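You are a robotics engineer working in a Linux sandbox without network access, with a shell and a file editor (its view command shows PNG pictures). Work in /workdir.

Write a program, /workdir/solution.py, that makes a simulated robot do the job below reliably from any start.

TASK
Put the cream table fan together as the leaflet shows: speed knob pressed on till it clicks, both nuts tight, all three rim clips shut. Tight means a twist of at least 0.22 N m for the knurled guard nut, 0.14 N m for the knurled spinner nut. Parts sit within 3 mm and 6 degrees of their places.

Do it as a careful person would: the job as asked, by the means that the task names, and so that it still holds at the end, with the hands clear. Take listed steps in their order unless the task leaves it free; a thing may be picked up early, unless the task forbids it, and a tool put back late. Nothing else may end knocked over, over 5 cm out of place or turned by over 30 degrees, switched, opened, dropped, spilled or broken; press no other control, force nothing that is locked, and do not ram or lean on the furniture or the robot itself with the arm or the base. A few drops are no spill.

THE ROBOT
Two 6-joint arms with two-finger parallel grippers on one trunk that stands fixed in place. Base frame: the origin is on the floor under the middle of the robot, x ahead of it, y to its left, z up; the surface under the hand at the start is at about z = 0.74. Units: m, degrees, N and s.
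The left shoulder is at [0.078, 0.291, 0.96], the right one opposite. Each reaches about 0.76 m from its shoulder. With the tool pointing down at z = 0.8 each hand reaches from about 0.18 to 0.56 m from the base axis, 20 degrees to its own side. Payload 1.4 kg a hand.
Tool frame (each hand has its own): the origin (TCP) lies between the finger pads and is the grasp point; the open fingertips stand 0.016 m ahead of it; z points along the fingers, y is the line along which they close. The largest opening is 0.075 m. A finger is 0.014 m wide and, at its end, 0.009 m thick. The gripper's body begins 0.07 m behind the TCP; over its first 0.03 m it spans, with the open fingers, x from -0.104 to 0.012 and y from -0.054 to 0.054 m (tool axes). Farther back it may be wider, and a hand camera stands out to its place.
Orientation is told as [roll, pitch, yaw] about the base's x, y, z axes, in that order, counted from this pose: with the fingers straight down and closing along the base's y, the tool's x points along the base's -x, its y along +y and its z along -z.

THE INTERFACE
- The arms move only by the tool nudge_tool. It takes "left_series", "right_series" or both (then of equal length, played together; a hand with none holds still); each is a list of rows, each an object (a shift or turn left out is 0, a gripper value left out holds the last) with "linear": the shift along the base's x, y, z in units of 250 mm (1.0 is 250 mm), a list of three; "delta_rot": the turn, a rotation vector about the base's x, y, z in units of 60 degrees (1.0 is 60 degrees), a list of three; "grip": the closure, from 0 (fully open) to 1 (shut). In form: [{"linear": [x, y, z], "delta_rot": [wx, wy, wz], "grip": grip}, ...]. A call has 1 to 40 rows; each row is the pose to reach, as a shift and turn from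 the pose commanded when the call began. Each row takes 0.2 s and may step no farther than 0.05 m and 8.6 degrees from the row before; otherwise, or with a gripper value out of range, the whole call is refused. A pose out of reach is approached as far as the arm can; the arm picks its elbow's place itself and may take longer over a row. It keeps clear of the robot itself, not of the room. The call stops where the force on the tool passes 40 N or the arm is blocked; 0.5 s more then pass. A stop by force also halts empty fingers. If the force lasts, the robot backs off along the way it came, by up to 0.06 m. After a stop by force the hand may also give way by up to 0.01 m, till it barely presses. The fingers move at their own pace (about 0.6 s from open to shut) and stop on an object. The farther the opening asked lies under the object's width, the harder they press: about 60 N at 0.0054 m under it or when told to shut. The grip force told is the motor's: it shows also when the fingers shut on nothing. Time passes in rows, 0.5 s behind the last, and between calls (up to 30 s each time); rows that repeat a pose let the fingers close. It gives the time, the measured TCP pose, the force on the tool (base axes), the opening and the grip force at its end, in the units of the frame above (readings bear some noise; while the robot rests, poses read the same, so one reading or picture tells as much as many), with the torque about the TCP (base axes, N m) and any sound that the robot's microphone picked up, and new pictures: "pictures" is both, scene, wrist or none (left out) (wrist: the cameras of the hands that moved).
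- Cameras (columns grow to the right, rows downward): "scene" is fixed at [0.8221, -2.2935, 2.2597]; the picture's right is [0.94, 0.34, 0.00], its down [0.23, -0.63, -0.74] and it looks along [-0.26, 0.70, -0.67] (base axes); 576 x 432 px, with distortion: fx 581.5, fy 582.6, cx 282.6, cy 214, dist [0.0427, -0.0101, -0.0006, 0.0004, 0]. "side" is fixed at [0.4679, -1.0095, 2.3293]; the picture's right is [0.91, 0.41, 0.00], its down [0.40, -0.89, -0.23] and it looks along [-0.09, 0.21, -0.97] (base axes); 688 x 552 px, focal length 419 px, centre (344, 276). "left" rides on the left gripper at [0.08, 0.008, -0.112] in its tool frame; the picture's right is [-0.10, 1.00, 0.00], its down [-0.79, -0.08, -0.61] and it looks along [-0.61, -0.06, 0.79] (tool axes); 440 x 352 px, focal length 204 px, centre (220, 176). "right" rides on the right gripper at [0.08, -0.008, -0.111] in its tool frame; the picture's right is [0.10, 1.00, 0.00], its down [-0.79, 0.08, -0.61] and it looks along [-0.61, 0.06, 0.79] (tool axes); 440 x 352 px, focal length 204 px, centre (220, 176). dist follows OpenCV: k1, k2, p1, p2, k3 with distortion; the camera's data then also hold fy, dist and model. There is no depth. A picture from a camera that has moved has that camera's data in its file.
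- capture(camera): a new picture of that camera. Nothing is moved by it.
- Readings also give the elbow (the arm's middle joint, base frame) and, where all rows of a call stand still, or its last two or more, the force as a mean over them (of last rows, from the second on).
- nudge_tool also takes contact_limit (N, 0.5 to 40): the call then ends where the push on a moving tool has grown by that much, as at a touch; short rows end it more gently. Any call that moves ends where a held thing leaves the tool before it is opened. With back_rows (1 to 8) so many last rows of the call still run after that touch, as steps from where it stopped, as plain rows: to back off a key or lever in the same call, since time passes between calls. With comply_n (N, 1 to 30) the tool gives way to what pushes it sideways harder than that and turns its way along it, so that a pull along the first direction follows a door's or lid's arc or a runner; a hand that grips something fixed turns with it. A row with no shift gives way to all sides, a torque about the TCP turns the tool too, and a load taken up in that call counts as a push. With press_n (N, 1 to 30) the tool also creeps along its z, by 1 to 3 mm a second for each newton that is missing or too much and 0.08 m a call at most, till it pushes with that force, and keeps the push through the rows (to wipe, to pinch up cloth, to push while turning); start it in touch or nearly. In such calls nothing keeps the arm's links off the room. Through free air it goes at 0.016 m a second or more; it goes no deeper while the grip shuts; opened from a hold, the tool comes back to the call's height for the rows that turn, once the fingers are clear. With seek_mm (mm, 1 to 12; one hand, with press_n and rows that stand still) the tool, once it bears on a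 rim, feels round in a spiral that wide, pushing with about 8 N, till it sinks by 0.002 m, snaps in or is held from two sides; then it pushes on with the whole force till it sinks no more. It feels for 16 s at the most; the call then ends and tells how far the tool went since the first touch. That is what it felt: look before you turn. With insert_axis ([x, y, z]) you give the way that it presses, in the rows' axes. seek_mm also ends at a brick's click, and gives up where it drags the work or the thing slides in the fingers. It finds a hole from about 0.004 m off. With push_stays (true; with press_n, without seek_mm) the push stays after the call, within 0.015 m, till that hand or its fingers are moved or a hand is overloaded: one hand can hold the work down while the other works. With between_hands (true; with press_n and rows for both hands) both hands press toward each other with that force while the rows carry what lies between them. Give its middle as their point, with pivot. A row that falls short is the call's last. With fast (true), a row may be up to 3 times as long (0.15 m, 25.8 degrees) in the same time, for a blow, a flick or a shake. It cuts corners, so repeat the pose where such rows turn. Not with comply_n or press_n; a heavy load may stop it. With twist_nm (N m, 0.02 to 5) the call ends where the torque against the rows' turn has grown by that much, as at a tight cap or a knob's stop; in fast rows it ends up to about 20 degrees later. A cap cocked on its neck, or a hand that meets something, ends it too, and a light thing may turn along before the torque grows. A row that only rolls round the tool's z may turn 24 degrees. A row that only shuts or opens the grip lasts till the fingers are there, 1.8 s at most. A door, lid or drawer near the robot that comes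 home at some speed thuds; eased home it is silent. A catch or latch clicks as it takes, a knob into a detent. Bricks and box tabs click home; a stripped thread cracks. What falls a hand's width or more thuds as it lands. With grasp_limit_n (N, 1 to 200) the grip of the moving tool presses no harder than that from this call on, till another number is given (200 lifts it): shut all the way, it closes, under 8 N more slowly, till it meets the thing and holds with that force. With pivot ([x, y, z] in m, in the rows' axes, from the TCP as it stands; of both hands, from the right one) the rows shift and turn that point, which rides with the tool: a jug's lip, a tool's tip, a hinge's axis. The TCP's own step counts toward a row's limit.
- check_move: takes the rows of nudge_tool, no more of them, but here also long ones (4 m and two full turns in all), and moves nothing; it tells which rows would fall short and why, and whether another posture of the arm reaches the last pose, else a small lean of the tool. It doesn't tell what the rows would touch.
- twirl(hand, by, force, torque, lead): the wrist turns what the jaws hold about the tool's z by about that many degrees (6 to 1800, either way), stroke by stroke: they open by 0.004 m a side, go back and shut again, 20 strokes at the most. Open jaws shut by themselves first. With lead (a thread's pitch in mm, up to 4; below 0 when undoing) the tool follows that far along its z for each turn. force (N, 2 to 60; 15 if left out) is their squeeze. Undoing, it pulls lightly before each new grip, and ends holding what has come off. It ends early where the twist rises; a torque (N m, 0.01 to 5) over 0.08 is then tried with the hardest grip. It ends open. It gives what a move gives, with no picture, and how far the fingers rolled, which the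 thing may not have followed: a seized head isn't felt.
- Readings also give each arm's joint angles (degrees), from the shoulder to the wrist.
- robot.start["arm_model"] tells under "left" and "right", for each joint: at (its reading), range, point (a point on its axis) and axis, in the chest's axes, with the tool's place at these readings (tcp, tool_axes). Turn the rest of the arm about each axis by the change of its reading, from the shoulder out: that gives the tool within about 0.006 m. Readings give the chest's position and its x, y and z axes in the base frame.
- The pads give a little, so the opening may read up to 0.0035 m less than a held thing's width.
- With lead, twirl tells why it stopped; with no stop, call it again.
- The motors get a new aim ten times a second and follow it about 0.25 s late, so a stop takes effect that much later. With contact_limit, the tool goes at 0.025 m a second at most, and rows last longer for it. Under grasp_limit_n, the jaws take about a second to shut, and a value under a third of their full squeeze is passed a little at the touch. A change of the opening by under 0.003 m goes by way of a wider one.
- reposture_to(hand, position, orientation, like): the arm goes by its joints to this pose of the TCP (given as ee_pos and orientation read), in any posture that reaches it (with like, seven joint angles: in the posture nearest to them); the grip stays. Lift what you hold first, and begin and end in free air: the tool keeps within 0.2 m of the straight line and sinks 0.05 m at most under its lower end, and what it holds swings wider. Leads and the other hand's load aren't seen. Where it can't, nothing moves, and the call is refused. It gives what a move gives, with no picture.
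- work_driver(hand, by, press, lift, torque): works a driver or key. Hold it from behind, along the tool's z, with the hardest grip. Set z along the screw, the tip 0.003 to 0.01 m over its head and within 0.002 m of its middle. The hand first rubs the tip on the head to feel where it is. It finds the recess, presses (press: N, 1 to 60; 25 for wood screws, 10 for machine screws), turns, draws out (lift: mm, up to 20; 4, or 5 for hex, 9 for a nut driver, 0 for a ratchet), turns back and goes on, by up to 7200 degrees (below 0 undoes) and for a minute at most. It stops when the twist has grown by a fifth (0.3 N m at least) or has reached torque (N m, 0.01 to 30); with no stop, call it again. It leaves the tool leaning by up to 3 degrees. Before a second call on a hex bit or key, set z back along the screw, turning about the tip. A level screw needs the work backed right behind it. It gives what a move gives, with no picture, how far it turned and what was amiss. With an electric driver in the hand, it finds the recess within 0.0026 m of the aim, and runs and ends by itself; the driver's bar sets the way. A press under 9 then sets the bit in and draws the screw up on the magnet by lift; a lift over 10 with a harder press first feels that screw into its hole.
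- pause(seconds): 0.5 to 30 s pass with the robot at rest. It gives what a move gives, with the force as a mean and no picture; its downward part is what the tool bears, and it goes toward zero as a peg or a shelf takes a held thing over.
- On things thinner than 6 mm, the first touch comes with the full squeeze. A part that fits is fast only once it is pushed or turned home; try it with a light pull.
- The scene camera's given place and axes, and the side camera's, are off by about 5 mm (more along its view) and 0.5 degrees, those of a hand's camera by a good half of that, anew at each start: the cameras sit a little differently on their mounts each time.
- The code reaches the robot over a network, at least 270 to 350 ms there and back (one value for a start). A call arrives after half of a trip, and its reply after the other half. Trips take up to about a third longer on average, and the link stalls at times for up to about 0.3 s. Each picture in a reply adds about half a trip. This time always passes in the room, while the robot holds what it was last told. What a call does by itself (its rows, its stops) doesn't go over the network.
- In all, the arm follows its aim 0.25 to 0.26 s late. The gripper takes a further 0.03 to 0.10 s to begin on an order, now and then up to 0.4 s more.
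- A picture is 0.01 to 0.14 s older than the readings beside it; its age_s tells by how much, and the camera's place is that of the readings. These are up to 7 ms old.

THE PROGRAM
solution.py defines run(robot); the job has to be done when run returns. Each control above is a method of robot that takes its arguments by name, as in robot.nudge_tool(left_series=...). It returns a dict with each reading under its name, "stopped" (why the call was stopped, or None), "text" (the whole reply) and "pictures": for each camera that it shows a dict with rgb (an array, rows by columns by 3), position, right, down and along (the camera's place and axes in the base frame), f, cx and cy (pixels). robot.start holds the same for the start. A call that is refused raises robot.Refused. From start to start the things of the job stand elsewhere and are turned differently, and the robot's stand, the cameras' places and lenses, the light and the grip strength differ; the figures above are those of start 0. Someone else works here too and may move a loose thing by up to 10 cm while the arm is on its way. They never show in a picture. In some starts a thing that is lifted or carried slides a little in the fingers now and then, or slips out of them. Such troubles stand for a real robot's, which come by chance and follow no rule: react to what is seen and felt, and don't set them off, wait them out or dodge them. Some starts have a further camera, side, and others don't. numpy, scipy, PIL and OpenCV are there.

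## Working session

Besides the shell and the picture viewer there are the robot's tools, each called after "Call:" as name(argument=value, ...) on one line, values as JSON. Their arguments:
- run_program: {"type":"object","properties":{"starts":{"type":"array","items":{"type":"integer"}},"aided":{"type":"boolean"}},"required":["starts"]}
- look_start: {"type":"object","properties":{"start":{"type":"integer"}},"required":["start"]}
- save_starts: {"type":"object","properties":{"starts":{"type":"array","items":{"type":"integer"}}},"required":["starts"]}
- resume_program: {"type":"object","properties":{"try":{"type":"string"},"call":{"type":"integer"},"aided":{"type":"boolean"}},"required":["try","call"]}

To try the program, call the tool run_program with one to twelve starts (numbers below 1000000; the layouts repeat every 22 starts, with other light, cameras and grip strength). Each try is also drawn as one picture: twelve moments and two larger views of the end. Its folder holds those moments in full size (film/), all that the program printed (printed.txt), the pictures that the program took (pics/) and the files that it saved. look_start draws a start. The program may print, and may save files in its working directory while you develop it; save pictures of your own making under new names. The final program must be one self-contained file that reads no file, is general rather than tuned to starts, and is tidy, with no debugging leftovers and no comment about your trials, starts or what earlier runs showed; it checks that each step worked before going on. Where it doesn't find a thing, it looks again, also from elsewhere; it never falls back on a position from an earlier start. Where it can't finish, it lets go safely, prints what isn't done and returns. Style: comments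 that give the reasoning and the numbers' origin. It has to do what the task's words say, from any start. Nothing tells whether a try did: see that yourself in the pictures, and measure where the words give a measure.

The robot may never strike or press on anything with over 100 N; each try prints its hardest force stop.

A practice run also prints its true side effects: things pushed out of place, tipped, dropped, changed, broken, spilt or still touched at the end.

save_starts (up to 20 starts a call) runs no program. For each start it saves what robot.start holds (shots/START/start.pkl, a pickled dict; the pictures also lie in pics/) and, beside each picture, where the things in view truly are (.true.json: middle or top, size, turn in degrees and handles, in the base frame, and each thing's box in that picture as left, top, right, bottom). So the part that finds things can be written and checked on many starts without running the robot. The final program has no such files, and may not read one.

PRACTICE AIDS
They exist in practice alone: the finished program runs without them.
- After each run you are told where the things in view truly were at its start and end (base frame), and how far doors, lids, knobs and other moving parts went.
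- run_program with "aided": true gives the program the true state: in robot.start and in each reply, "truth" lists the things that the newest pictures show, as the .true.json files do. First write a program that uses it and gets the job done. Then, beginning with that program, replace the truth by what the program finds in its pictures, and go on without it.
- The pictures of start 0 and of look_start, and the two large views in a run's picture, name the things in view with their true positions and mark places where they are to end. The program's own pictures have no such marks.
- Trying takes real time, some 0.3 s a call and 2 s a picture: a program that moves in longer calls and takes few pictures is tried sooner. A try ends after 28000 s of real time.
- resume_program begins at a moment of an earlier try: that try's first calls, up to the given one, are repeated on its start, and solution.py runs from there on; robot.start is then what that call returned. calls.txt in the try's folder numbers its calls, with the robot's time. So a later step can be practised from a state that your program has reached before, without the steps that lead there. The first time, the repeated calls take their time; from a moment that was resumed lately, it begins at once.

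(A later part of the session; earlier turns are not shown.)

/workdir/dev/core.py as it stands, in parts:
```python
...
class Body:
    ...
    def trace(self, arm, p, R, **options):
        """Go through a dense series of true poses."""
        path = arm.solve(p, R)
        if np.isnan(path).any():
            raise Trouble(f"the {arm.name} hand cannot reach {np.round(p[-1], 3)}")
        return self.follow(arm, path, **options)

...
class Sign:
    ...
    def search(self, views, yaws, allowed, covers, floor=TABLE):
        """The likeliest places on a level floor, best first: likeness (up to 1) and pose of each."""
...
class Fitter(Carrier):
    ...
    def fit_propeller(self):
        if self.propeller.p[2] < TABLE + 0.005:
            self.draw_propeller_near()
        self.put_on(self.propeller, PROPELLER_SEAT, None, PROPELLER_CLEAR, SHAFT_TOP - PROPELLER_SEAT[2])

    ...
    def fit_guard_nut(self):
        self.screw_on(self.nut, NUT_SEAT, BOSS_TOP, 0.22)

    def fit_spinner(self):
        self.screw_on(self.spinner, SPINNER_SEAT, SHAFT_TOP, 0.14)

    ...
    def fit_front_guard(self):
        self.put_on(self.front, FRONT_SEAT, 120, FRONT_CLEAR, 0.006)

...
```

Call:
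run_program(starts=[247,251,285,330,331,332,333,334,335,336,337,338], aided=true)

```text
start 247: the program ran to its end; ended at 1726 s after 668 calls; force stops 0; side effects: none; picture: runs/047_start247/film.png
truly, at the start (base frame, m): cream table fan middle [0.403, -0.046, 0.841], turned -37.0 degrees; rear guard middle [0.536, -0.188, 0.757], turned -43.0 degrees; blue propeller middle [0.656, -0.016, 0.753], turned 5.0 degrees; front guard middle [0.273, 0.092, 0.768], turned -45.0 degrees; speed knob middle [0.502, 0.069, 0.749], turned 143.0 degrees; knurled guard nut middle [0.483, 0.151, 0.747], turned 109.0 degrees; knurled spinner nut middle [0.434, 0.2, 0.749], turned 2.0 degrees; back rim clip middle [0.346, 0.165, 0.748], turned to 110.0 degrees (shut 0.0, open 110.0); left rim clip middle [0.173, 0.119, 0.748], turned to 110.0 degrees (shut 0.0, open 110.0); right rim clip middle [0.299, -0.008, 0.748], turned to 110.0 degrees (shut 0.0, open 110.0); red plug middle [0.253, 0.321, 0.746], turned -45.0 degrees; red test lead middle [0.146, 0.242, 0.742]; red plug middle [0.225, 0.349, 0.746], turned -45.0 degrees; yellow plug middle [0.196, 0.377, 0.746], turned -45.0 degrees; yellow plug middle [0.168, 0.405, 0.746], turned -45.0 degrees; red plug middle [0.14, 0.434, 0.746], turned -45.0 degrees
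truly, at the end (base frame, m): cream table fan middle [0.403, -0.045, 0.841], turned -38.0 degrees; rear guard middle [0.421, -0.021, 0.907], turned -38.0 degrees; blue propeller middle [0.422, -0.026, 0.922], turned -42.0 degrees; front guard middle [0.421, -0.021, 0.949], turned -36.0 degrees; speed knob middle [0.361, -0.099, 0.773], turned -106.0 degrees; knurled guard nut middle [0.421, -0.021, 0.899], turned 172.0 degrees; knurled spinner nut middle [0.421, -0.021, 0.945], turned 127.0 degrees; red plug middle [0.225, 0.349, 0.746], turned -45.0 degrees; red plug middle [0.253, 0.321, 0.746], turned -45.0 degrees; yellow plug middle [0.196, 0.377, 0.746], turned -45.0 degrees; yellow plug middle [0.168, 0.405, 0.746], turned -45.0 degrees; red plug middle [0.14, 0.434, 0.746], turned -45.0 degrees; right rim clip middle [0.459, -0.108, 0.919], turned to 0.2 degrees (shut 0.0, open 110.0); red test lead middle [0.146, 0.242, 0.742]; left rim clip middle [0.327, -0.011, 0.919], turned to 0.0 degrees (shut 0.0, open 110.0); black plug middle [0.055, 0.519, 0.746], turned -45.0 degrees
truly, parts that move: back rim clip turns from 0 (shut) to 110 (open) degrees: 110 at the start, -0 to 110 on the way, -0 at the end; left rim clip turns from 0 (shut) to 110 (open) degrees: 110 at the start, -0 to 110 on the way, 0 at the end; right rim clip turns from 0 (shut) to 110 (open) degrees: 110 at the start, 0.2 to 110 on the way, 0.2 at the end
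fit_spinner: the spinner nut is not where it was
The fan is put together.
calls 668 clock 1726.2 real 1731 cpu 98

start 251: the program ran to its end; ended at 2083 s after 795 calls; force stops 0; side effects: none; picture: runs/047_start251/film.png
truly, at the start (base frame, m): cream table fan middle [0.472, -0.11, 0.841], turned -48.0 degrees; rear guard middle [0.616, -0.252, 0.757], turned -47.0 degrees; blue propeller middle [0.736, -0.099, 0.753], turned 19.0 degrees; front guard middle [0.354, 0.04, 0.768], turned -37.0 degrees; speed knob middle [0.641, 0.082, 0.749], turned -30.0 degrees; knurled guard nut middle [0.471, 0.143, 0.747], turned -168.0 degrees; knurled spinner nut middle [0.509, 0.221, 0.749], turned -82.0 degrees; red plug middle [0.182, 0.391, 0.746], turned -45.0 degrees; red plug middle [0.21, 0.363, 0.746], turned -45.0 degrees; yellow plug middle [0.239, 0.335, 0.746], turned -45.0 degrees; yellow plug middle [0.267, 0.306, 0.746], turned -45.0 degrees; red plug middle [0.295, 0.278, 0.746], turned -45.0 degrees; red plug middle [0.324, 0.25, 0.746], turned -45.0 degrees; red test lead middle [0.104, 0.284, 0.742]; yellow test lead middle [0.16, 0.228, 0.742]; red test lead middle [0.217, 0.171, 0.742]
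truly, at the end (base frame, m): cream table fan middle [0.471, -0.109, 0.841], turned -49.0 degrees; rear guard middle [0.493, -0.09, 0.907], turned -49.0 degrees; blue propeller middle [0.496, -0.094, 0.922], turned -22.0 degrees; front guard middle [0.492, -0.09, 0.949], turned -51.0 degrees; speed knob middle [0.419, -0.154, 0.773], turned -91.0 degrees; knurled guard nut middle [0.493, -0.09, 0.899], turned -167.0 degrees; knurled spinner nut middle [0.493, -0.09, 0.945], turned -83.0 degrees; right rim clip middle [0.506, -0.183, 0.919], turned to 0.0 degrees (shut 0.0, open 110.0); yellow test lead middle [0.16, 0.228, 0.742]; left rim clip middle [0.405, -0.056, 0.919], turned to 0.1 degrees (shut 0.0, open 110.0); red test lead middle [0.217, 0.171, 0.742]
truly, parts that move: back rim clip turns from 0 (shut) to 110 (open) degrees: 110 at the start, -0 to 110 on the way, -0 at the end; left rim clip turns from 0 (shut) to 110 (open) degrees: 110 at the start, 0.1 to 110 on the way, 0.1 at the end; right rim clip turns from 0 (shut) to 110 (open) degrees: 110 at the start, -0 to 110 on the way, 0 at the end
fit_spinner: the spinner nut is not where it was
fit_spinner: no hand could carry the spinner nut to the fan from where it was
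The fan is put together.
calls 795 clock 2082.6 real 1995 cpu 113

start 285: the program ran to its end; ended at 2267 s after 852 calls; force stops 0; side effects: none; picture: runs/047_start285/film.png
truly, at the start (base frame, m): cream table fan middle [0.506, -0.032, 0.841], turned 138.0 degrees; rear guard middle [0.583, -0.212, 0.757], turned -45.0 degrees; blue propeller middle [0.731, -0.108, 0.753], turned 43.0 degrees; front guard middle [0.304, 0.08, 0.768], turned -36.0 degrees; speed knob middle [0.423, 0.303, 0.749], turned 68.0 degrees; knurled guard nut middle [0.508, 0.162, 0.747], turned -115.0 degrees; knurled spinner nut middle [0.43, 0.214, 0.749], turned 138.0 degrees; red plug middle [0.175, 0.398, 0.746], turned -45.0 degrees; red plug middle [0.147, 0.427, 0.746], turned -45.0 degrees; yellow plug middle [0.203, 0.37, 0.746], turned -45.0 degrees; yellow plug middle [0.232, 0.342, 0.746], turned -45.0 degrees; red plug middle [0.26, 0.314, 0.746], turned -45.0 degrees; red plug middle [0.288, 0.285, 0.746], turned -45.0 degrees; yellow test lead middle [0.124, 0.263, 0.742]; red test lead middle [0.181, 0.207, 0.742]; back rim clip middle [0.365, 0.163, 0.748], turned to 110.0 degrees (shut 0.0, open 110.0)
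truly, at the end (base frame, m): cream table fan middle [0.506, -0.033, 0.841], turned 137.0 degrees; rear guard middle [0.485, -0.055, 0.907], turned -41.0 degrees; blue propeller middle [0.491, -0.057, 0.922], turned 22.0 degrees; front guard middle [0.485, -0.055, 0.949], turned -102.0 degrees; speed knob middle [0.552, 0.017, 0.773], turned -107.0 degrees; knurled guard nut middle [0.486, -0.055, 0.899], turned -109.0 degrees; knurled spinner nut middle [0.486, -0.055, 0.945], turned -174.0 degrees; right rim clip middle [0.422, -0.126, 0.919], turned to 0.0 degrees (shut 0.0, open 110.0); yellow plug middle [0.232, 0.342, 0.746], turned -45.0 degrees; red plug middle [0.26, 0.314, 0.746], turned -45.0 degrees; yellow plug middle [0.203, 0.37, 0.746], turned -45.0 degrees; red plug middle [0.288, 0.285, 0.746], turned -45.0 degrees; yellow test lead middle [0.124, 0.263, 0.742]; red test lead middle [0.181, 0.207, 0.742]; left rim clip middle [0.455, 0.034, 0.919], turned to 0.0 degrees (shut 0.0, open 110.0); back rim clip middle [0.577, -0.075, 0.919], turned to 0.0 degrees (shut 0.0, open 110.0)
truly, parts that move: back rim clip turns from 0 (shut) to 110 (open) degrees: 110 at the start, -0 to 110 on the way, 0 at the end; left rim clip turns from 0 (shut) to 110 (open) degrees: 110 at the start, 0 to 110 on the way, 0 at the end; right rim clip turns from 0 (shut) to 110 (open) degrees: 110 at the start, -0 to 110 on the way, 0 at the end
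fit_rear_guard: the rear guard is not where it was
fit_guard_nut: the guard nut is not where it was
The fan is put together.
calls 852 clock 2267.0 real 2132 cpu 104

start 330: the program ran to its end; ended at 1839 s after 714 calls; force stops 0; side effects: none; picture: runs/047_start330/film.png
truly, at the start (base frame, m): cream table fan middle [0.427, -0.075, 0.841], turned -42.0 degrees; rear guard middle [0.579, -0.272, 0.757], turned 65.0 degrees; blue propeller middle [0.656, -0.028, 0.753], turned -130.0 degrees; front guard middle [0.278, 0.076, 0.768], turned -47.0 degrees; speed knob middle [0.425, 0.197, 0.749], turned 43.0 degrees; knurled guard nut middle [0.489, 0.157, 0.747], turned 158.0 degrees; knurled spinner nut middle [0.571, 0.14, 0.749], turned -159.0 degrees; red plug middle [0.175, 0.398, 0.746], turned -45.0 degrees; yellow plug middle [0.203, 0.37, 0.746], turned -45.0 degrees; red plug middle [0.147, 0.427, 0.746], turned -45.0 degrees; yellow plug middle [0.232, 0.342, 0.746], turned -45.0 degrees; red plug middle [0.26, 0.314, 0.746], turned -45.0 degrees; red plug middle [0.288, 0.285, 0.746], turned -45.0 degrees; yellow test lead middle [0.124, 0.263, 0.742]; red test lead middle [0.181, 0.207, 0.742]; back rim clip middle [0.353, 0.147, 0.748], turned to 110.0 degrees (shut 0.0, open 110.0)
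truly, at the end (base frame, m): cream table fan middle [0.427, -0.075, 0.841], turned -43.0 degrees; rear guard middle [0.447, -0.053, 0.907], turned 137.0 degrees; blue propeller middle [0.443, -0.051, 0.922], turned -163.0 degrees; front guard middle [0.448, -0.053, 0.949], turned -42.0 degrees; speed knob middle [0.381, -0.125, 0.773], turned 12.0 degrees; knurled guard nut middle [0.447, -0.053, 0.899], turned 98.0 degrees; knurled spinner nut middle [0.447, -0.053, 0.945], turned -153.0 degrees; red plug middle [0.26, 0.314, 0.746], turned -45.0 degrees; red plug middle [0.288, 0.285, 0.746], turned -45.0 degrees; right rim clip middle [0.477, -0.143, 0.919], turned to 0.2 degrees (shut 0.0, open 110.0); red test lead middle [0.181, 0.207, 0.742]; yellow test lead middle [0.124, 0.263, 0.742]; left rim clip middle [0.356, -0.034, 0.919], turned to -0.0 degrees (shut 0.0, open 110.0); back rim clip middle [0.511, 0.017, 0.919], turned to 0.0 degrees (shut 0.0, open 110.0)
truly, parts that move: back rim clip turns from 0 (shut) to 110 (open) degrees: 110 at the start, -0 to 110 on the way, 0 at the end; left rim clip turns from 0 (shut) to 110 (open) degrees: 110 at the start, -0 to 110 on the way, -0 at the end; right rim clip turns from 0 (shut) to 110 (open) degrees: 110 at the start, 0.2 to 110 on the way, 0.2 at the end
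The fan is put together.
calls 714 clock 1838.5 real 1780 cpu 89

start 331: the program ran to its end; ended at 1821 s after 691 calls; force stops 0; side effects: none; picture: runs/047_start331/film.png
truly, at the start (base frame, m): cream table fan middle [0.429, -0.07, 0.841], turned -42.0 degrees; rear guard middle [0.563, -0.206, 0.757], turned -38.0 degrees; blue propeller middle [0.67, -0.009, 0.753], turned 39.0 degrees; front guard middle [0.289, 0.08, 0.768], turned -35.0 degrees; speed knob middle [0.462, 0.11, 0.749], turned 54.0 degrees; knurled guard nut middle [0.514, 0.054, 0.747], turned 136.0 degrees; knurled spinner nut middle [0.354, 0.254, 0.749], turned -148.0 degrees; back rim clip middle [0.349, 0.164, 0.748], turned to 110.0 degrees (shut 0.0, open 110.0); right rim clip middle [0.332, -0.014, 0.748], turned to 110.0 degrees (shut 0.0, open 110.0); left rim clip middle [0.186, 0.09, 0.748], turned to 110.0 degrees (shut 0.0, open 110.0); red plug middle [0.288, 0.285, 0.746], turned -45.0 degrees; red test lead middle [0.181, 0.207, 0.742]; red plug middle [0.26, 0.314, 0.746], turned -45.0 degrees; yellow test lead middle [0.124, 0.263, 0.742]
truly, at the end (base frame, m): cream table fan middle [0.428, -0.069, 0.841], turned -42.0 degrees; rear guard middle [0.448, -0.047, 0.907], turned -41.0 degrees; blue propeller middle [0.45, -0.052, 0.922], turned -39.0 degrees; front guard middle [0.448, -0.048, 0.949], turned -43.0 degrees; speed knob middle [0.383, -0.12, 0.773], turned 49.0 degrees; knurled guard nut middle [0.449, -0.047, 0.899], turned -176.0 degrees; knurled spinner nut middle [0.449, -0.047, 0.945], turned -135.0 degrees; right rim clip middle [0.475, -0.138, 0.919], turned to 0.1 degrees (shut 0.0, open 110.0); yellow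 test lead middle [0.124, 0.263, 0.742]; red test lead middle [0.181, 0.207, 0.742]; back rim clip middle [0.512, 0.021, 0.919], turned to -0.0 degrees (shut 0.0, open 110.0)
truly, parts that move: back rim clip turns from 0 (shut) to 110 (open) degrees: 110 at the start, -0 to 110 on the way, -0 at the end; right rim clip turns from 0 (shut) to 110 (open) degrees: 110 at the start, 0.1 to 110 on the way, 0.1 at the end; left rim clip turns from 0 (shut) to 110 (open) degrees: 110 at the start, -0 to 110 on the way, 0 at the end
The fan is put together.
calls 691 clock 1821.0 real 1811 cpu 98

start 332: the program ran to its end; ended at 2201 s after 846 calls; force stops 0; side effects: none; picture: runs/047_start332/film.png
truly, at the start (base frame, m): cream table fan middle [0.427, -0.084, 0.841], turned -41.0 degrees; rear guard middle [0.559, -0.216, 0.757], turned -48.0 degrees; blue propeller middle [0.691, -0.051, 0.753], turned 5.0 degrees; front guard middle [0.316, 0.116, 0.768], turned -52.0 degrees; speed knob middle [0.438, 0.188, 0.749], turned 30.0 degrees; knurled guard nut middle [0.406, 0.256, 0.747], turned -21.0 degrees; knurled spinner nut middle [0.576, 0.068, 0.749], turned -144.0 degrees; left rim clip middle [0.22, 0.154, 0.748], turned to 110.0 degrees (shut 0.0, open 110.0); back rim clip middle [0.397, 0.18, 0.748], turned to 110.0 degrees (shut 0.0, open 110.0); red plug middle [0.288, 0.285, 0.746], turned -45.0 degrees; red test lead middle [0.181, 0.207, 0.742]; right rim clip middle [0.331, 0.014, 0.748], turned to 110.0 degrees (shut 0.0, open 110.0); red plug middle [0.26, 0.314, 0.746], turned -45.0 degrees; yellow plug middle [0.232, 0.342, 0.746], turned -45.0 degrees; yellow test lead middle [0.124, 0.263, 0.742];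 yellow plug middle [0.203, 0.37, 0.746], turned -45.0 degrees
truly, at the end (base frame, m): cream table fan middle [0.427, -0.082, 0.841], turned -42.0 degrees; rear guard middle [0.447, -0.06, 0.907], turned -41.0 degrees; blue propeller middle [0.446, -0.065, 0.922], turned -70.0 degrees; front guard middle [0.448, -0.06, 0.949], turned -43.0 degrees; speed knob middle [0.381, -0.133, 0.773], turned 23.0 degrees; knurled guard nut middle [0.447, -0.06, 0.899], turned -113.0 degrees; knurled spinner nut middle [0.447, -0.06, 0.945], turned -29.0 degrees; yellow plug middle [0.232, 0.342, 0.746], turned -45.0 degrees; red plug middle [0.26, 0.314, 0.746], turned -45.0 degrees; yellow plug middle [0.203, 0.37, 0.746], turned -45.0 degrees; red plug middle [0.288, 0.285, 0.746], turned -45.0 degrees; red plug middle [0.175, 0.398, 0.746], turned -45.0 degrees; red plug middle [0.147, 0.427, 0.746], turned -45.0 degrees; right rim clip middle [0.476, -0.15, 0.919], turned to 0.1 degrees (shut 0.0, open 110.0); yellow test lead middle [0.124, 0.263, 0.742]; red test lead middle [0.181, 0.207, 0.742]
truly, parts that move: left rim clip turns from 0 (shut) to 110 (open) degrees: 110 at the start, -0 to 110 on the way, 0 at the end; back rim clip turns from 0 (shut) to 110 (open) degrees: 110 at the start, 0.2 to 110 on the way, 0.2 at the end; right rim clip turns from 0 (shut) to 110 (open) degrees: 110 at the start, 0.1 to 110 on the way, 0.1 at the end
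fit_knob: the speed knob is not where it was
fit_spinner: the spinner nut has slipped out of the fingers
fit_front_guard: the front guard has slipped out of the fingers
fit_front_guard: the front guard has slipped out of the fingers
The fan is put together.
calls 846 clock 2201.1 real 2044 cpu 163

start 333: the program ran to its end; ended at 2080 s after 842 calls; force stops 0; side effects: none; picture: runs/047_start333/film.png
truly, at the start (base frame, m): cream table fan middle [0.535, -0.164, 0.841], turned -45.0 degrees; rear guard middle [0.655, -0.289, 0.757], turned -47.0 degrees; blue propeller middle [0.722, -0.064, 0.753], turned -39.0 degrees; front guard middle [0.429, -0.015, 0.768], turned -48.0 degrees; speed knob middle [0.527, 0.216, 0.749], turned 91.0 degrees; knurled guard nut middle [0.627, 0.046, 0.747], turned 55.0 degrees; knurled spinner nut middle [0.448, 0.167, 0.749], turned -102.0 degrees; black plug middle [0.189, 0.384, 0.746], turned -45.0 degrees; black plug middle [0.161, 0.413, 0.746], turned -45.0 degrees; red plug middle [0.217, 0.356, 0.746], turned -45.0 degrees; red plug middle [0.246, 0.328, 0.746], turned -45.0 degrees; red plug middle [0.104, 0.469, 0.746], turned -45.0 degrees; yellow plug middle [0.274, 0.299, 0.746], turned -45.0 degrees; yellow plug middle [0.076, 0.497, 0.746], turned -45.0 degrees; yellow plug middle [0.302, 0.271, 0.746], turned -45.0 degrees; yellow plug middle [0.048, 0.526, 0.746], turned -45.0 degrees
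truly, at the end (base frame, m): cream table fan middle [0.535, -0.164, 0.841], turned -45.0 degrees; rear guard middle [0.556, -0.143, 0.907], turned -44.0 degrees; blue propeller middle [0.557, -0.138, 0.922], turned 124.0 degrees; front guard middle [0.556, -0.143, 0.949], turned -45.0 degrees; speed knob middle [0.487, -0.212, 0.773], turned 37.0 degrees; knurled guard nut middle [0.557, -0.143, 0.899], turned 30.0 degrees; knurled spinner nut middle [0.557, -0.143, 0.945], turned -37.0 degrees; red plug middle [0.331, 0.243, 0.746], turned -45.0 degrees; red plug middle [0.359, 0.215, 0.746], turned -45.0 degrees; left rim clip middle [0.465, -0.119, 0.919], turned to 0.0 degrees (shut 0.0, open 110.0); red plug middle [0.104, 0.469, 0.746], turned -45.0 degrees; yellow test lead middle [0.195, 0.193, 0.742]; red test lead middle [0.252, 0.136, 0.742]; yellow plug middle [0.076, 0.497, 0.746], turned -45.0 degrees; yellow plug middle [0.048, 0.526, 0.746], turned -45.0 degrees; red plug middle [0.019, 0.554, 0.746], turned -45.0 degrees
truly, parts that move: left rim clip turns from 0 (shut) to 110 (open) degrees: 110 at the start, -0 to 110 on the way, 0 at the end; back rim clip turns from 0 (shut) to 110 (open) degrees: 110 at the start, -0 to 110 on the way, 0 at the end; right rim clip turns from 0 (shut) to 110 (open) degrees: 110 at the start, -0 to 110 on the way, -0 at the end
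The fan is put together.
calls 842 clock 2080.2 real 2048 cpu 122

start 334: the program ran to its end; ended at 1677 s after 663 calls; force stops 0; side effects: none; picture: runs/047_start334/film.png
truly, at the start (base frame, m): cream table fan middle [0.444, -0.09, 0.841], turned -54.0 degrees; rear guard middle [0.583, -0.212, 0.757], turned -45.0 degrees; blue propeller middle [0.685, -0.045, 0.753], turned 7.0 degrees; front guard middle [0.267, 0.091, 0.768], turned -52.0 degrees; speed knob middle [0.373, 0.001, 0.749], turned -25.0 degrees; knurled guard nut middle [0.573, 0.13, 0.747], turned 111.0 degrees; knurled spinner nut middle [0.343, 0.239, 0.749], turned -63.0 degrees; left rim clip middle [0.171, 0.13, 0.748], turned to 110.0 degrees (shut 0.0, open 110.0); back rim clip middle [0.349, 0.154, 0.748], turned to 110.0 degrees (shut 0.0, open 110.0); right rim clip middle [0.281, -0.011, 0.748], turned to 110.0 degrees (shut 0.0, open 110.0); red test lead middle [0.181, 0.207, 0.742]; red plug middle [0.288, 0.285, 0.746], turned -45.0 degrees; red plug middle [0.26, 0.314, 0.746], turned -45.0 degrees; yellow test lead middle [0.124, 0.263, 0.742]; yellow plug middle [0.232, 0.342, 0.746], turned -45.0 degrees; yellow plug middle [0.203, 0.37, 0.746], turned -45.0 degrees
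truly, at the end (base frame, m): cream table fan middle [0.444, -0.09, 0.841], turned -54.0 degrees; rear guard middle [0.468, -0.072, 0.907], turned -53.0 degrees; blue propeller middle [0.471, -0.076, 0.922], turned -15.0 degrees; front guard middle [0.467, -0.071, 0.949], turned -173.0 degrees; speed knob middle [0.389, -0.13, 0.773], turned 31.0 degrees; knurled guard nut middle [0.468, -0.072, 0.899], turned 63.0 degrees; knurled spinner nut middle [0.468, -0.072, 0.945], turned -66.0 degrees; yellow plug middle [0.232, 0.342, 0.746], turned -45.0 degrees; red plug middle [0.26, 0.314, 0.746], turned -45.0 degrees; back rim clip middle [0.478, -0.165, 0.919], turned to -0.0 degrees (shut 0.0, open 110.0); yellow plug middle [0.203, 0.37, 0.746], turned -45.0 degrees; red plug middle [0.288, 0.285, 0.746], turned -45.0 degrees; red plug middle [0.175, 0.398, 0.746], turned -45.0 degrees; red plug middle [0.147, 0.427, 0.746], turned -45.0 degrees; yellow test lead middle [0.124, 0.263, 0.742]; red test lead middle [0.181, 0.207, 0.742]
truly, parts that move: left rim clip turns from 0 (shut) to 110 (open) degrees: 110 at the start, -0 to 110 on the way, 0 at the end; back rim clip turns from 0 (shut) to 110 (open) degrees: 110 at the start, -0 to 110 on the way, -0 at the end; right rim clip turns from 0 (shut) to 110 (open) degrees: 110 at the start, -0 to 110 on the way, 0 at the end
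The fan is put together.
calls 663 clock 1677.3 real 1667 cpu 92

start 335: the program ran to its end; ended at 1660 s after 645 calls; force stops 0; side effects: none; picture: runs/047_start335/film.png
truly, at the start (base frame, m): cream table fan middle [0.403, -0.046, 0.841], turned -37.0 degrees; rear guard middle [0.536, -0.188, 0.757], turned -43.0 degrees; blue propeller middle [0.656, -0.016, 0.753], turned 5.0 degrees; front guard middle [0.273, 0.092, 0.768], turned -45.0 degrees; speed knob middle [0.502, 0.069, 0.749], turned 143.0 degrees; knurled guard nut middle [0.483, 0.151, 0.747], turned 109.0 degrees; knurled spinner nut middle [0.434, 0.2, 0.749], turned 2.0 degrees; back rim clip middle [0.346, 0.165, 0.748], turned to 110.0 degrees (shut 0.0, open 110.0); right rim clip middle [0.299, -0.008, 0.748], turned to 110.0 degrees (shut 0.0, open 110.0); left rim clip middle [0.173, 0.119, 0.748], turned to 110.0 degrees (shut 0.0, open 110.0); red plug middle [0.253, 0.321, 0.746], turned -45.0 degrees; red test lead middle [0.146, 0.242, 0.742]; red plug middle [0.225, 0.349, 0.746], turned -45.0 degrees; yellow plug middle [0.168, 0.405, 0.746], turned -45.0 degrees
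truly, at the end (base frame, m): cream table fan middle [0.403, -0.045, 0.841], turned -38.0 degrees; rear guard middle [0.421, -0.021, 0.907], turned -38.0 degrees; blue propeller middle [0.422, -0.026, 0.922], turned -42.0 degrees; front guard middle [0.42, -0.021, 0.949], turned -36.0 degrees; speed knob middle [0.361, -0.099, 0.773], turned -106.0 degrees; knurled guard nut middle [0.421, -0.021, 0.899], turned 178.0 degrees; knurled spinner nut middle [0.421, -0.021, 0.945], turned 61.0 degrees; yellow plug middle [0.168, 0.405, 0.746], turned -45.0 degrees; right rim clip middle [0.459, -0.107, 0.919], turned to 0.2 degrees (shut 0.0, open 110.0); back rim clip middle [0.475, 0.056, 0.919], turned to -0.0 degrees (shut 0.0, open 110.0)
truly, parts that move: back rim clip turns from 0 (shut) to 110 (open) degrees: 110 at the start, -0 to 110 on the way, -0 at the end; right rim clip turns from 0 (shut) to 110 (open) degrees: 110 at the start, 0.2 to 110 on the way, 0.2 at the end; left rim clip turns from 0 (shut) to 110 (open) degrees: 110 at the start, -0 to 110 on the way, 0 at the end
The fan is put together.
calls 645 clock 1659.7 real 1619 cpu 86

start 336: the program ran to its end; ended at 1884 s after 745 calls; force stops 0; side effects: none; picture: runs/047_start336/film.png
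truly, at the start (base frame, m): cream table fan middle [0.434, -0.065, 0.841], turned -50.0 degrees; rear guard middle [0.569, -0.23, 0.757], turned -46.0 degrees; blue propeller middle [0.691, -0.051, 0.753], turned 5.0 degrees; front guard middle [0.29, 0.081, 0.768], turned -51.0 degrees; speed knob middle [0.41, 0.182, 0.749], turned -29.0 degrees; knurled guard nut middle [0.534, 0.18, 0.747], turned -178.0 degrees; knurled spinner nut middle [0.566, 0.113, 0.749], turned 126.0 degrees; back rim clip middle [0.371, 0.146, 0.748], turned to 110.0 degrees (shut 0.0, open 110.0); left rim clip middle [0.194, 0.118, 0.748], turned to 110.0 degrees (shut 0.0, open 110.0); red plug middle [0.288, 0.285, 0.746], turned -45.0 degrees; red test lead middle [0.181, 0.207, 0.742]; right rim clip middle [0.307, -0.021, 0.748], turned to 110.0 degrees (shut 0.0, open 110.0); red plug middle [0.26, 0.314, 0.746], turned -45.0 degrees; yellow plug middle [0.232, 0.342, 0.746], turned -45.0 degrees; yellow test lead middle [0.124, 0.263, 0.742]
truly, at the end (base frame, m): cream table fan middle [0.434, -0.064, 0.841], turned -51.0 degrees; rear guard middle [0.457, -0.045, 0.907], turned -50.0 degrees; blue propeller middle [0.459, -0.05, 0.922], turned -31.0 degrees; front guard middle [0.457, -0.045, 0.949], turned -51.0 degrees; speed knob middle [0.381, -0.107, 0.773], turned -80.0 degrees; knurled guard nut middle [0.457, -0.045, 0.899], turned 131.0 degrees; knurled spinner nut middle [0.457, -0.045, 0.945], turned -147.0 degrees; yellow plug middle [0.232, 0.342, 0.746], turned -45.0 degrees; red plug middle [0.26, 0.314, 0.746], turned -45.0 degrees; red plug middle [0.288, 0.285, 0.746], turned -45.0 degrees; right rim clip middle [0.472, -0.139, 0.919], turned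 to 0.1 degrees (shut 0.0, open 110.0); yellow test lead middle [0.124, 0.263, 0.742]; red test lead middle [0.181, 0.207, 0.742]; left rim clip middle [0.37, -0.011, 0.919], turned to 0.0 degrees (shut 0.0, open 110.0)
truly, parts that move: back rim clip turns from 0 (shut) to 110 (open) degrees: 110 at the start, -0 to 110 on the way, -0 at the end; left rim clip turns from 0 (shut) to 110 (open) degrees: 110 at the start, -0 to 110 on the way, 0 at the end; right rim clip turns from 0 (shut) to 110 (open) degrees: 110 at the start, 0.1 to 110 on the way, 0.1 at the end
fit_rear_guard: the rear guard is not where it was
The fan is put together.
calls 745 clock 1884.3 real 1790 cpu 94

start 337: the program ran to its end; ended at 1689 s after 653 calls; force stops 0; side effects: none; picture: runs/047_start337/film.png
truly, at the start (base frame, m): cream table fan middle [0.459, -0.078, 0.841], turned -37.0 degrees; rear guard middle [0.587, -0.223, 0.757], turned -46.0 degrees; blue propeller middle [0.721, -0.076, 0.753], turned 130.0 degrees; front guard middle [0.291, 0.068, 0.768], turned -46.0 degrees; speed knob middle [0.477, 0.153, 0.749], turned -134.0 degrees; knurled guard nut middle [0.411, 0.185, 0.747], turned 28.0 degrees; knurled spinner nut middle [0.306, 0.243, 0.749], turned -139.0 degrees; back rim clip middle [0.366, 0.14, 0.748], turned to 110.0 degrees (shut 0.0, open 110.0); right rim clip middle [0.317, -0.033, 0.748], turned to 110.0 degrees (shut 0.0, open 110.0); left rim clip middle [0.192, 0.096, 0.748], turned to 110.0 degrees (shut 0.0, open 110.0); red plug middle [0.288, 0.285, 0.746], turned -45.0 degrees; red test lead middle [0.181, 0.207, 0.742]; red plug middle [0.26, 0.314, 0.746], turned -45.0 degrees; yellow plug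 middle [0.232, 0.342, 0.746], turned -45.0 degrees; yellow test lead middle [0.124, 0.263, 0.742]; yellow plug middle [0.203, 0.37, 0.746], turned -45.0 degrees
truly, at the end (base frame, m): cream table fan middle [0.459, -0.078, 0.841], turned -37.0 degrees; rear guard middle [0.477, -0.054, 0.907], turned -36.0 degrees; blue propeller middle [0.478, -0.049, 0.922], turned 127.0 degrees; front guard middle [0.477, -0.055, 0.949], turned -36.0 degrees; speed knob middle [0.418, -0.132, 0.773], turned -133.0 degrees; knurled guard nut middle [0.478, -0.054, 0.899], turned -9.0 degrees; knurled spinner nut middle [0.478, -0.054, 0.945], turned -132.0 degrees; yellow plug middle [0.232, 0.342, 0.746], turned -45.0 degrees; yellow plug middle [0.203, 0.37, 0.746], turned -45.0 degrees; red plug middle [0.26, 0.314, 0.746], turned -45.0 degrees; red plug middle [0.175, 0.398, 0.746], turned -45.0 degrees; red plug middle [0.288, 0.285, 0.746], turned -45.0 degrees; red plug middle [0.147, 0.427, 0.746], turned -45.0 degrees; right rim clip middle [0.515, -0.141, 0.919], turned to 0.0 degrees (shut 0.0, open 110.0); yellow test lead middle [0.124, 0.263, 0.742]; left rim clip middle [0.383, -0.045, 0.919], turned to 0.0 degrees (shut 0.0, open 110.0)
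truly, parts that move: back rim clip turns from 0 (shut) to 110 (open) degrees: 110 at the start, -0 to 110 on the way, -0 at the end; right rim clip turns from 0 (shut) to 110 (open) degrees: 110 at the start, -0 to 110 on the way, 0 at the end; left rim clip turns from 0 (shut) to 110 (open) degrees: 110 at the start, -0 to 110 on the way, 0 at the end
The fan is put together.
calls 653 clock 1689.0 real 1669 cpu 83

start 338: the program ran to its end; ended at 1664 s after 643 calls; force stops 0; side effects: none; picture: runs/047_start338/film.png
truly, at the start (base frame, m): cream table fan middle [0.454, -0.101, 0.841], turned -45.0 degrees; rear guard middle [0.576, -0.224, 0.757], turned -49.0 degrees; blue propeller middle [0.715, -0.079, 0.753], turned -146.0 degrees; front guard middle [0.306, 0.073, 0.768], turned -43.0 degrees; speed knob middle [0.563, 0.124, 0.749], turned 90.0 degrees; knurled guard nut middle [0.544, 0.032, 0.747], turned 151.0 degrees; knurled spinner nut middle [0.341, 0.264, 0.749], turned 7.0 degrees; right rim clip middle [0.336, -0.026, 0.748], turned to 110.0 degrees (shut 0.0, open 110.0); red plug middle [0.175, 0.398, 0.746], turned -45.0 degrees; yellow plug middle [0.203, 0.37, 0.746], turned -45.0 degrees; yellow plug middle [0.232, 0.342, 0.746], turned -45.0 degrees; red plug middle [0.26, 0.314, 0.746], turned -45.0 degrees; red plug middle [0.288, 0.285, 0.746], turned -45.0 degrees; left rim clip middle [0.206, 0.097, 0.748], turned to 110.0 degrees (shut 0.0, open 110.0); yellow test lead middle [0.124, 0.263, 0.742]; red test lead middle [0.181, 0.207, 0.742]
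truly, at the end (base frame, m): cream table fan middle [0.454, -0.1, 0.841], turned -46.0 degrees; rear guard middle [0.475, -0.079, 0.907], turned -44.0 degrees; blue propeller middle [0.47, -0.078, 0.922], turned -153.0 degrees; front guard middle [0.474, -0.079, 0.949], turned -45.0 degrees; speed knob middle [0.405, -0.148, 0.773], turned 63.0 degrees; knurled guard nut middle [0.475, -0.079, 0.899], turned 128.0 degrees; knurled spinner nut middle [0.475, -0.079, 0.945], turned 69.0 degrees; yellow plug middle [0.232, 0.342, 0.746], turned -45.0 degrees; yellow plug middle [0.203, 0.37, 0.746], turned -45.0 degrees; red plug middle [0.26, 0.314, 0.746], turned -45.0 degrees; red plug middle [0.288, 0.285, 0.746], turned -45.0 degrees; right rim clip middle [0.498, -0.171, 0.919], turned to 0.0 degrees (shut 0.0, open 110.0); yellow test lead middle [0.124, 0.263, 0.742]; red test lead middle [0.181, 0.207, 0.742]; left rim clip middle [0.383, -0.055, 0.919], turned to 0.1 degrees (shut 0.0, open 110.0)
truly, parts that move: right rim clip turns from 0 (shut) to 110 (open) degrees: 110 at the start, -0 to 110 on the way, 0 at the end; left rim clip turns from 0 (shut) to 110 (open) degrees: 110 at the start, 0.1 to 110 on the way, 0.1 at the end; back rim clip turns from 0 (shut) to 110 (open) degrees: 110 at the start, -0 to 110 on the way, -0 at the end
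The fan is put together.
calls 643 clock 1664.1 real 1638 cpu 82
```

```bash
cd /workdir; grep -h -A1 "swing(.*,50) -> stopped\|swing(.*,40) -> stopped" runs/047_*/trace.txt | grep swing | cut -c1-100; grep -l -i "crack" runs/0*/trace.txt
```

```text
 333   852   swing(left,50) -> stopped T[0.11, -0.02, -0.03] az-22 
 542  1461   swing(left,50) -> stopped T[-0.24, -0.04, -0.2] az-11 
 340   930   swing(right,50) -> stopped T[0.02, 0.0, -0.09] az66 
 659  1789   swing(right,50) -> stopped T[0.2, 0.14, -0.04] az57 
 385  1009   swing(left,50) -> stopped T[0.12, -0.04, 0.08] az-13 
 605  1667   swing(left,50) -> stopped T[0.02, -0.07, -0.03] az-0 
 333   866   swing(left,50) -> stopped T[0.03, -0.07, -0.04] az-38 
 549  1474   swing(left,50) -> stopped T[0.0, 0.04, -0.09] az-5 
 319   833   swing(right,50) -> stopped T[-0.02, -0.04, 0.07] az74 
 522  1448   swing(left,50) -> stopped T[0.28, 0.01, -0.05] az-9 
 333   871   swing(left,50) -> stopped T[-0.05, -0.01, 0.01] az-8 
 602  1621   swing(left,50) -> stopped T[0.03, -0.01, -0.01] az-3 
 346   869   swing(right,50) -> stopped T[0.14, 0.05, 0.0] az43 
 616  1614   swing(right,50) -> stopped T[0.03, -0.06, -0.07] az65 
 302   780   swing(left,50) -> stopped T[-0.08, 0.06, -0.01] az-15 
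 510  1350   swing(right,50) -> stopped T[-0.01, -0.08, -0.07] az45 
 306   797   swing(left,50) -> stopped T[-0.02, 0.18, -0.07] az-19 
 513  1372   swing(right,50) -> stopped T[0.01, -0.05, -0.05] az69 
 340   854   swing(left,50) -> stopped T[-0.04, -0.08, -0.04] az-24 
 579  1540   swing(left,50) -> stopped T[0.27, 0.03, -0.08] az-2 
 316   822   swing(right,50) -> stopped T[0.05, -0.05, -0.03] az49 
 521  1407   swing(right,50) -> stopped T[0.05, 0.0, -0.17] az66 
 318   814   swing(right,50) -> stopped T[0.12, 0.48, -0.07] az55 
 523  1417   swing(right,50) -> stopped T[0.07, 0.05, -0.07] az53 
```

View /workdir/runs/047_start332/film.png

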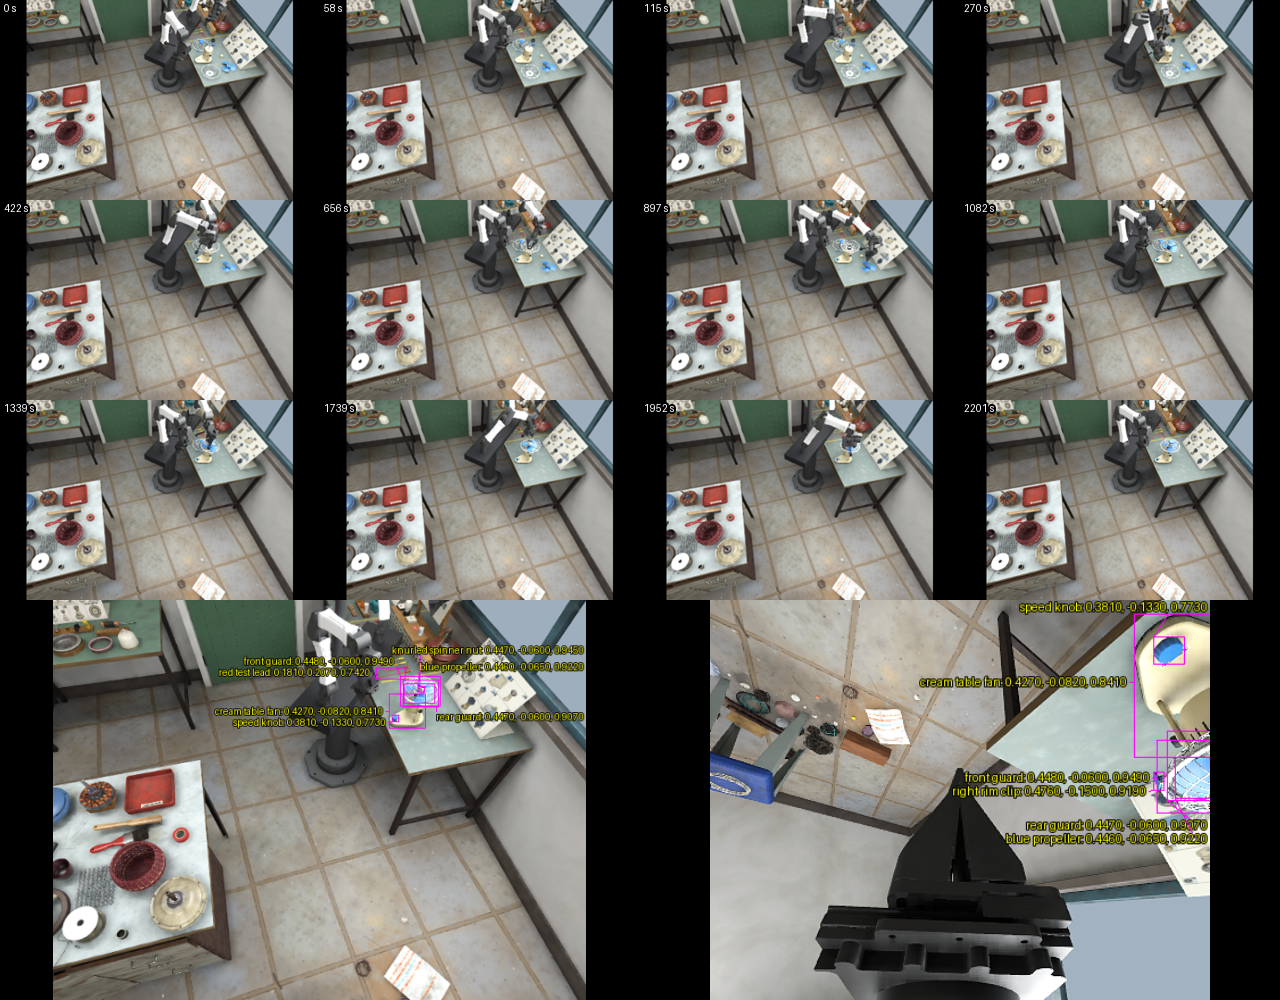

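```bash
cd /workdir; cat > /tmp/u5.py <<'E'
import re,glob
for f in sorted(glob.glob('/workdir/runs/04[57]_*/trace.txt')):
    L=open(f).read().split('\n')
    for nut in ('guard nut','spinner nut'):
        out=[];on=False
        for l in L:
            if ('fit_guard_nut()' if nut[0]=='g' else 'fit_spinner()') in l: on=True
            if ('fit_propeller()' if nut[0]=='g' else 'fit_front_guard()') in l: on=False
            if not on: continue
            m=re.search(r'refit\(%s.*true \[.*\] y(-?\d+)'%nut,l)
            if m: out.append('y'+m.group(1))
            m=re.search(r'!! \w+ stopped in row (\d+).*torque grew',l)
            if m: out.append('r'+m.group(1))
            m=re.search(r'swing\(\w+,(\d+)\) -> (\S+)',l)
            if m: out.append('['+m.group(1)+('!' if m.group(2)=='stopped' else '')+']')
        print(f.split('/')[3],nut[0],' '.join(out[-11:]))
E
python3 /tmp/u5.py
```

```text
045_start232 g [100] [100] [100] [100] y18 r17 [100!] y-55 r10 [50!] y-65
045_start232 s [100] [100] [100] [100] y216 r7 [100!] y190 r13 [50!] y176
045_start233 g [100] [100] [100] [100] y100 r15 [100!] y36 r10 [50!] y26
045_start233 s [100] [100] [100] [100] y-44 r7 [100!] y-69 r15 [50!] y-86
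045_start234 g [100] [100] [100] [100] y18 r15 [100!] y-48 r12 [50!] y-62
045_start234 s [100] [100] [100] [100] y66 r6 [100!] y46 r13 [50!] y32
045_start235 g [100] [100] [100] [100] y-59 r18 [100!] y-138 r11 [50!] y212
045_start235 s [100] [100] [100] [100] y-80 r8 [100!] y-113 r18 [50!] y-134
045_start236 g [100] [100] [100] [100] y221 r17 [100!] y155 r10 [50!] y146
045_start236 s [100] [100] [100] [100] y74 r7 [100!] y54 r20 [50!] y31
045_start237 g [100] [100] [100] [100] y18 r16 [100!] y-43 r13 [50!] y-58
045_start237 s [100] [100] [100] [100] y-56 r5 [100!] y-76 r12 [50!] y-90
045_start238 g [100] [100] [100] [100] y-16 r18 [100!] y-85 r11 [50!] y-97
045_start238 s [100] [100] [100] [100] y-110 r7 [100!] y-136 r12 [50!] y211
045_start239 g y168 r5 [100!] y151 [50] y103 [50] y53 r32 [50!] y11
045_start239 s [100] [100] [100] [100] y58 r6 [100!] y36 r11 [50!] y24
045_start240 g [100] [100] [100] [100] y-28 r14 [100!] y-86 r11 [50!] y-98
045_start240 s [100] [100] [100] [100] y102 r6 [100!] y82 r17 [50!] y62
045_start241 g [100] [100] y17 [100] [100] r16 [100!] y-250 r10 [50!] y-258
045_start241 s [100] [100] [100] [100] y-253 r3 [100!] y-257 r23 [50!] y-287
045_start242 g [100] [100] [100] [100] y212 r17 [100!] y141 r10 [50!] y132
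045_start242 s [100] [100] [100] [100] y-80 r8 [100!] y-110 r10 [50!] y-121
045_start243 g [100] [100] [100] y188 [100] r18 [100!] y11 r7 [50!] y6
045_start243 s [100] [100] [100] [100] y-47 r9 [100!] y-80 r12 [50!] y-93
047_start247 g [100] [100] [100] y24 [100] r15 [100!] y-140 r12 [50!] y209
047_start247 s [100] [100] [100] [100] y206 r7 [100!] y178 r12 [50!] y165
047_start251 g [100] [100] [100] [100] y-44 r14 [100!] y-105 r12 [50!] y-118
047_start251 s [100] [100] [100] [100] y4 r6 [100!] y-19 r11 [50!] y-34
047_start285 g [100] y-77 [100] r3 [100!] y-182 [50] y-229 r15 [50!] y-246
047_start285 s [100] [100] [100] [100] y-273 r8 [100!] y-301 r10 [50!] y-311
047_start330 g [100!] y-38 [50] y-87 [50] y-136 [50] y176 r27 [50!] y140
047_start330 s [100] [100] [100] [100] y-62 r8 [100!] y-95 r13 [50!] y-110
047_start331 g [100] [100] [100] [100] y-53 r16 [100!] y-122 r11 [50!] y-134
047_start331 s [100] [100] [100] [100] y-54 r6 [100!] y-78 r14 [50!] y-93
047_start332 g [100] [100] [100] [100] y13 r18 [100!] y-62 r9 [50!] y-71
047_start332 s [100] [100] [100] [100] y53 r7 [100!] y27 r12 [50!] y13
047_start333 g [100] [100] [100] [100] y162 r17 [100!] y89 r12 [50!] y75
047_start333 s [100] [100] [100] [100] y47 r9 [100!] y13 r6 [50!] y8
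047_start334 g [100] [100] [100] [100] y200 r17 [100!] y128 r10 [50!] y117
047_start334 s [100] [100] [100] [100] y31 r6 [100!] y11 r19 [50!] y-12
047_start335 g [100] [100] [100] [100] y-58 r18 [100!] y-134 r11 [50!] y215
047_start335 s [100] [100] [100] [100] y124 r4 [100!] y114 r12 [50!] y99
047_start336 g [100] [100] y-99 r3 [100!] y-106 [50] y205 r20 [50!] y181
047_start336 s [100] [100] [100] [100] y-47 r9 [100!] y-81 r13 [50!] y-96
047_start337 g [100] [100] [100] [100] y115 r18 [100!] y41 r11 [50!] y29
047_start337 s [100] [100] [100] [100] y-60 r6 [100!] y-81 r13 [50!] y-95
047_start338 g [100] [100] [100] [100] y-109 r16 [100!] y182 r10 [50!] y173
047_start338 s [100] [100] [100] [100] y165 r8 [100!] y136 r17 [50!] y115
```

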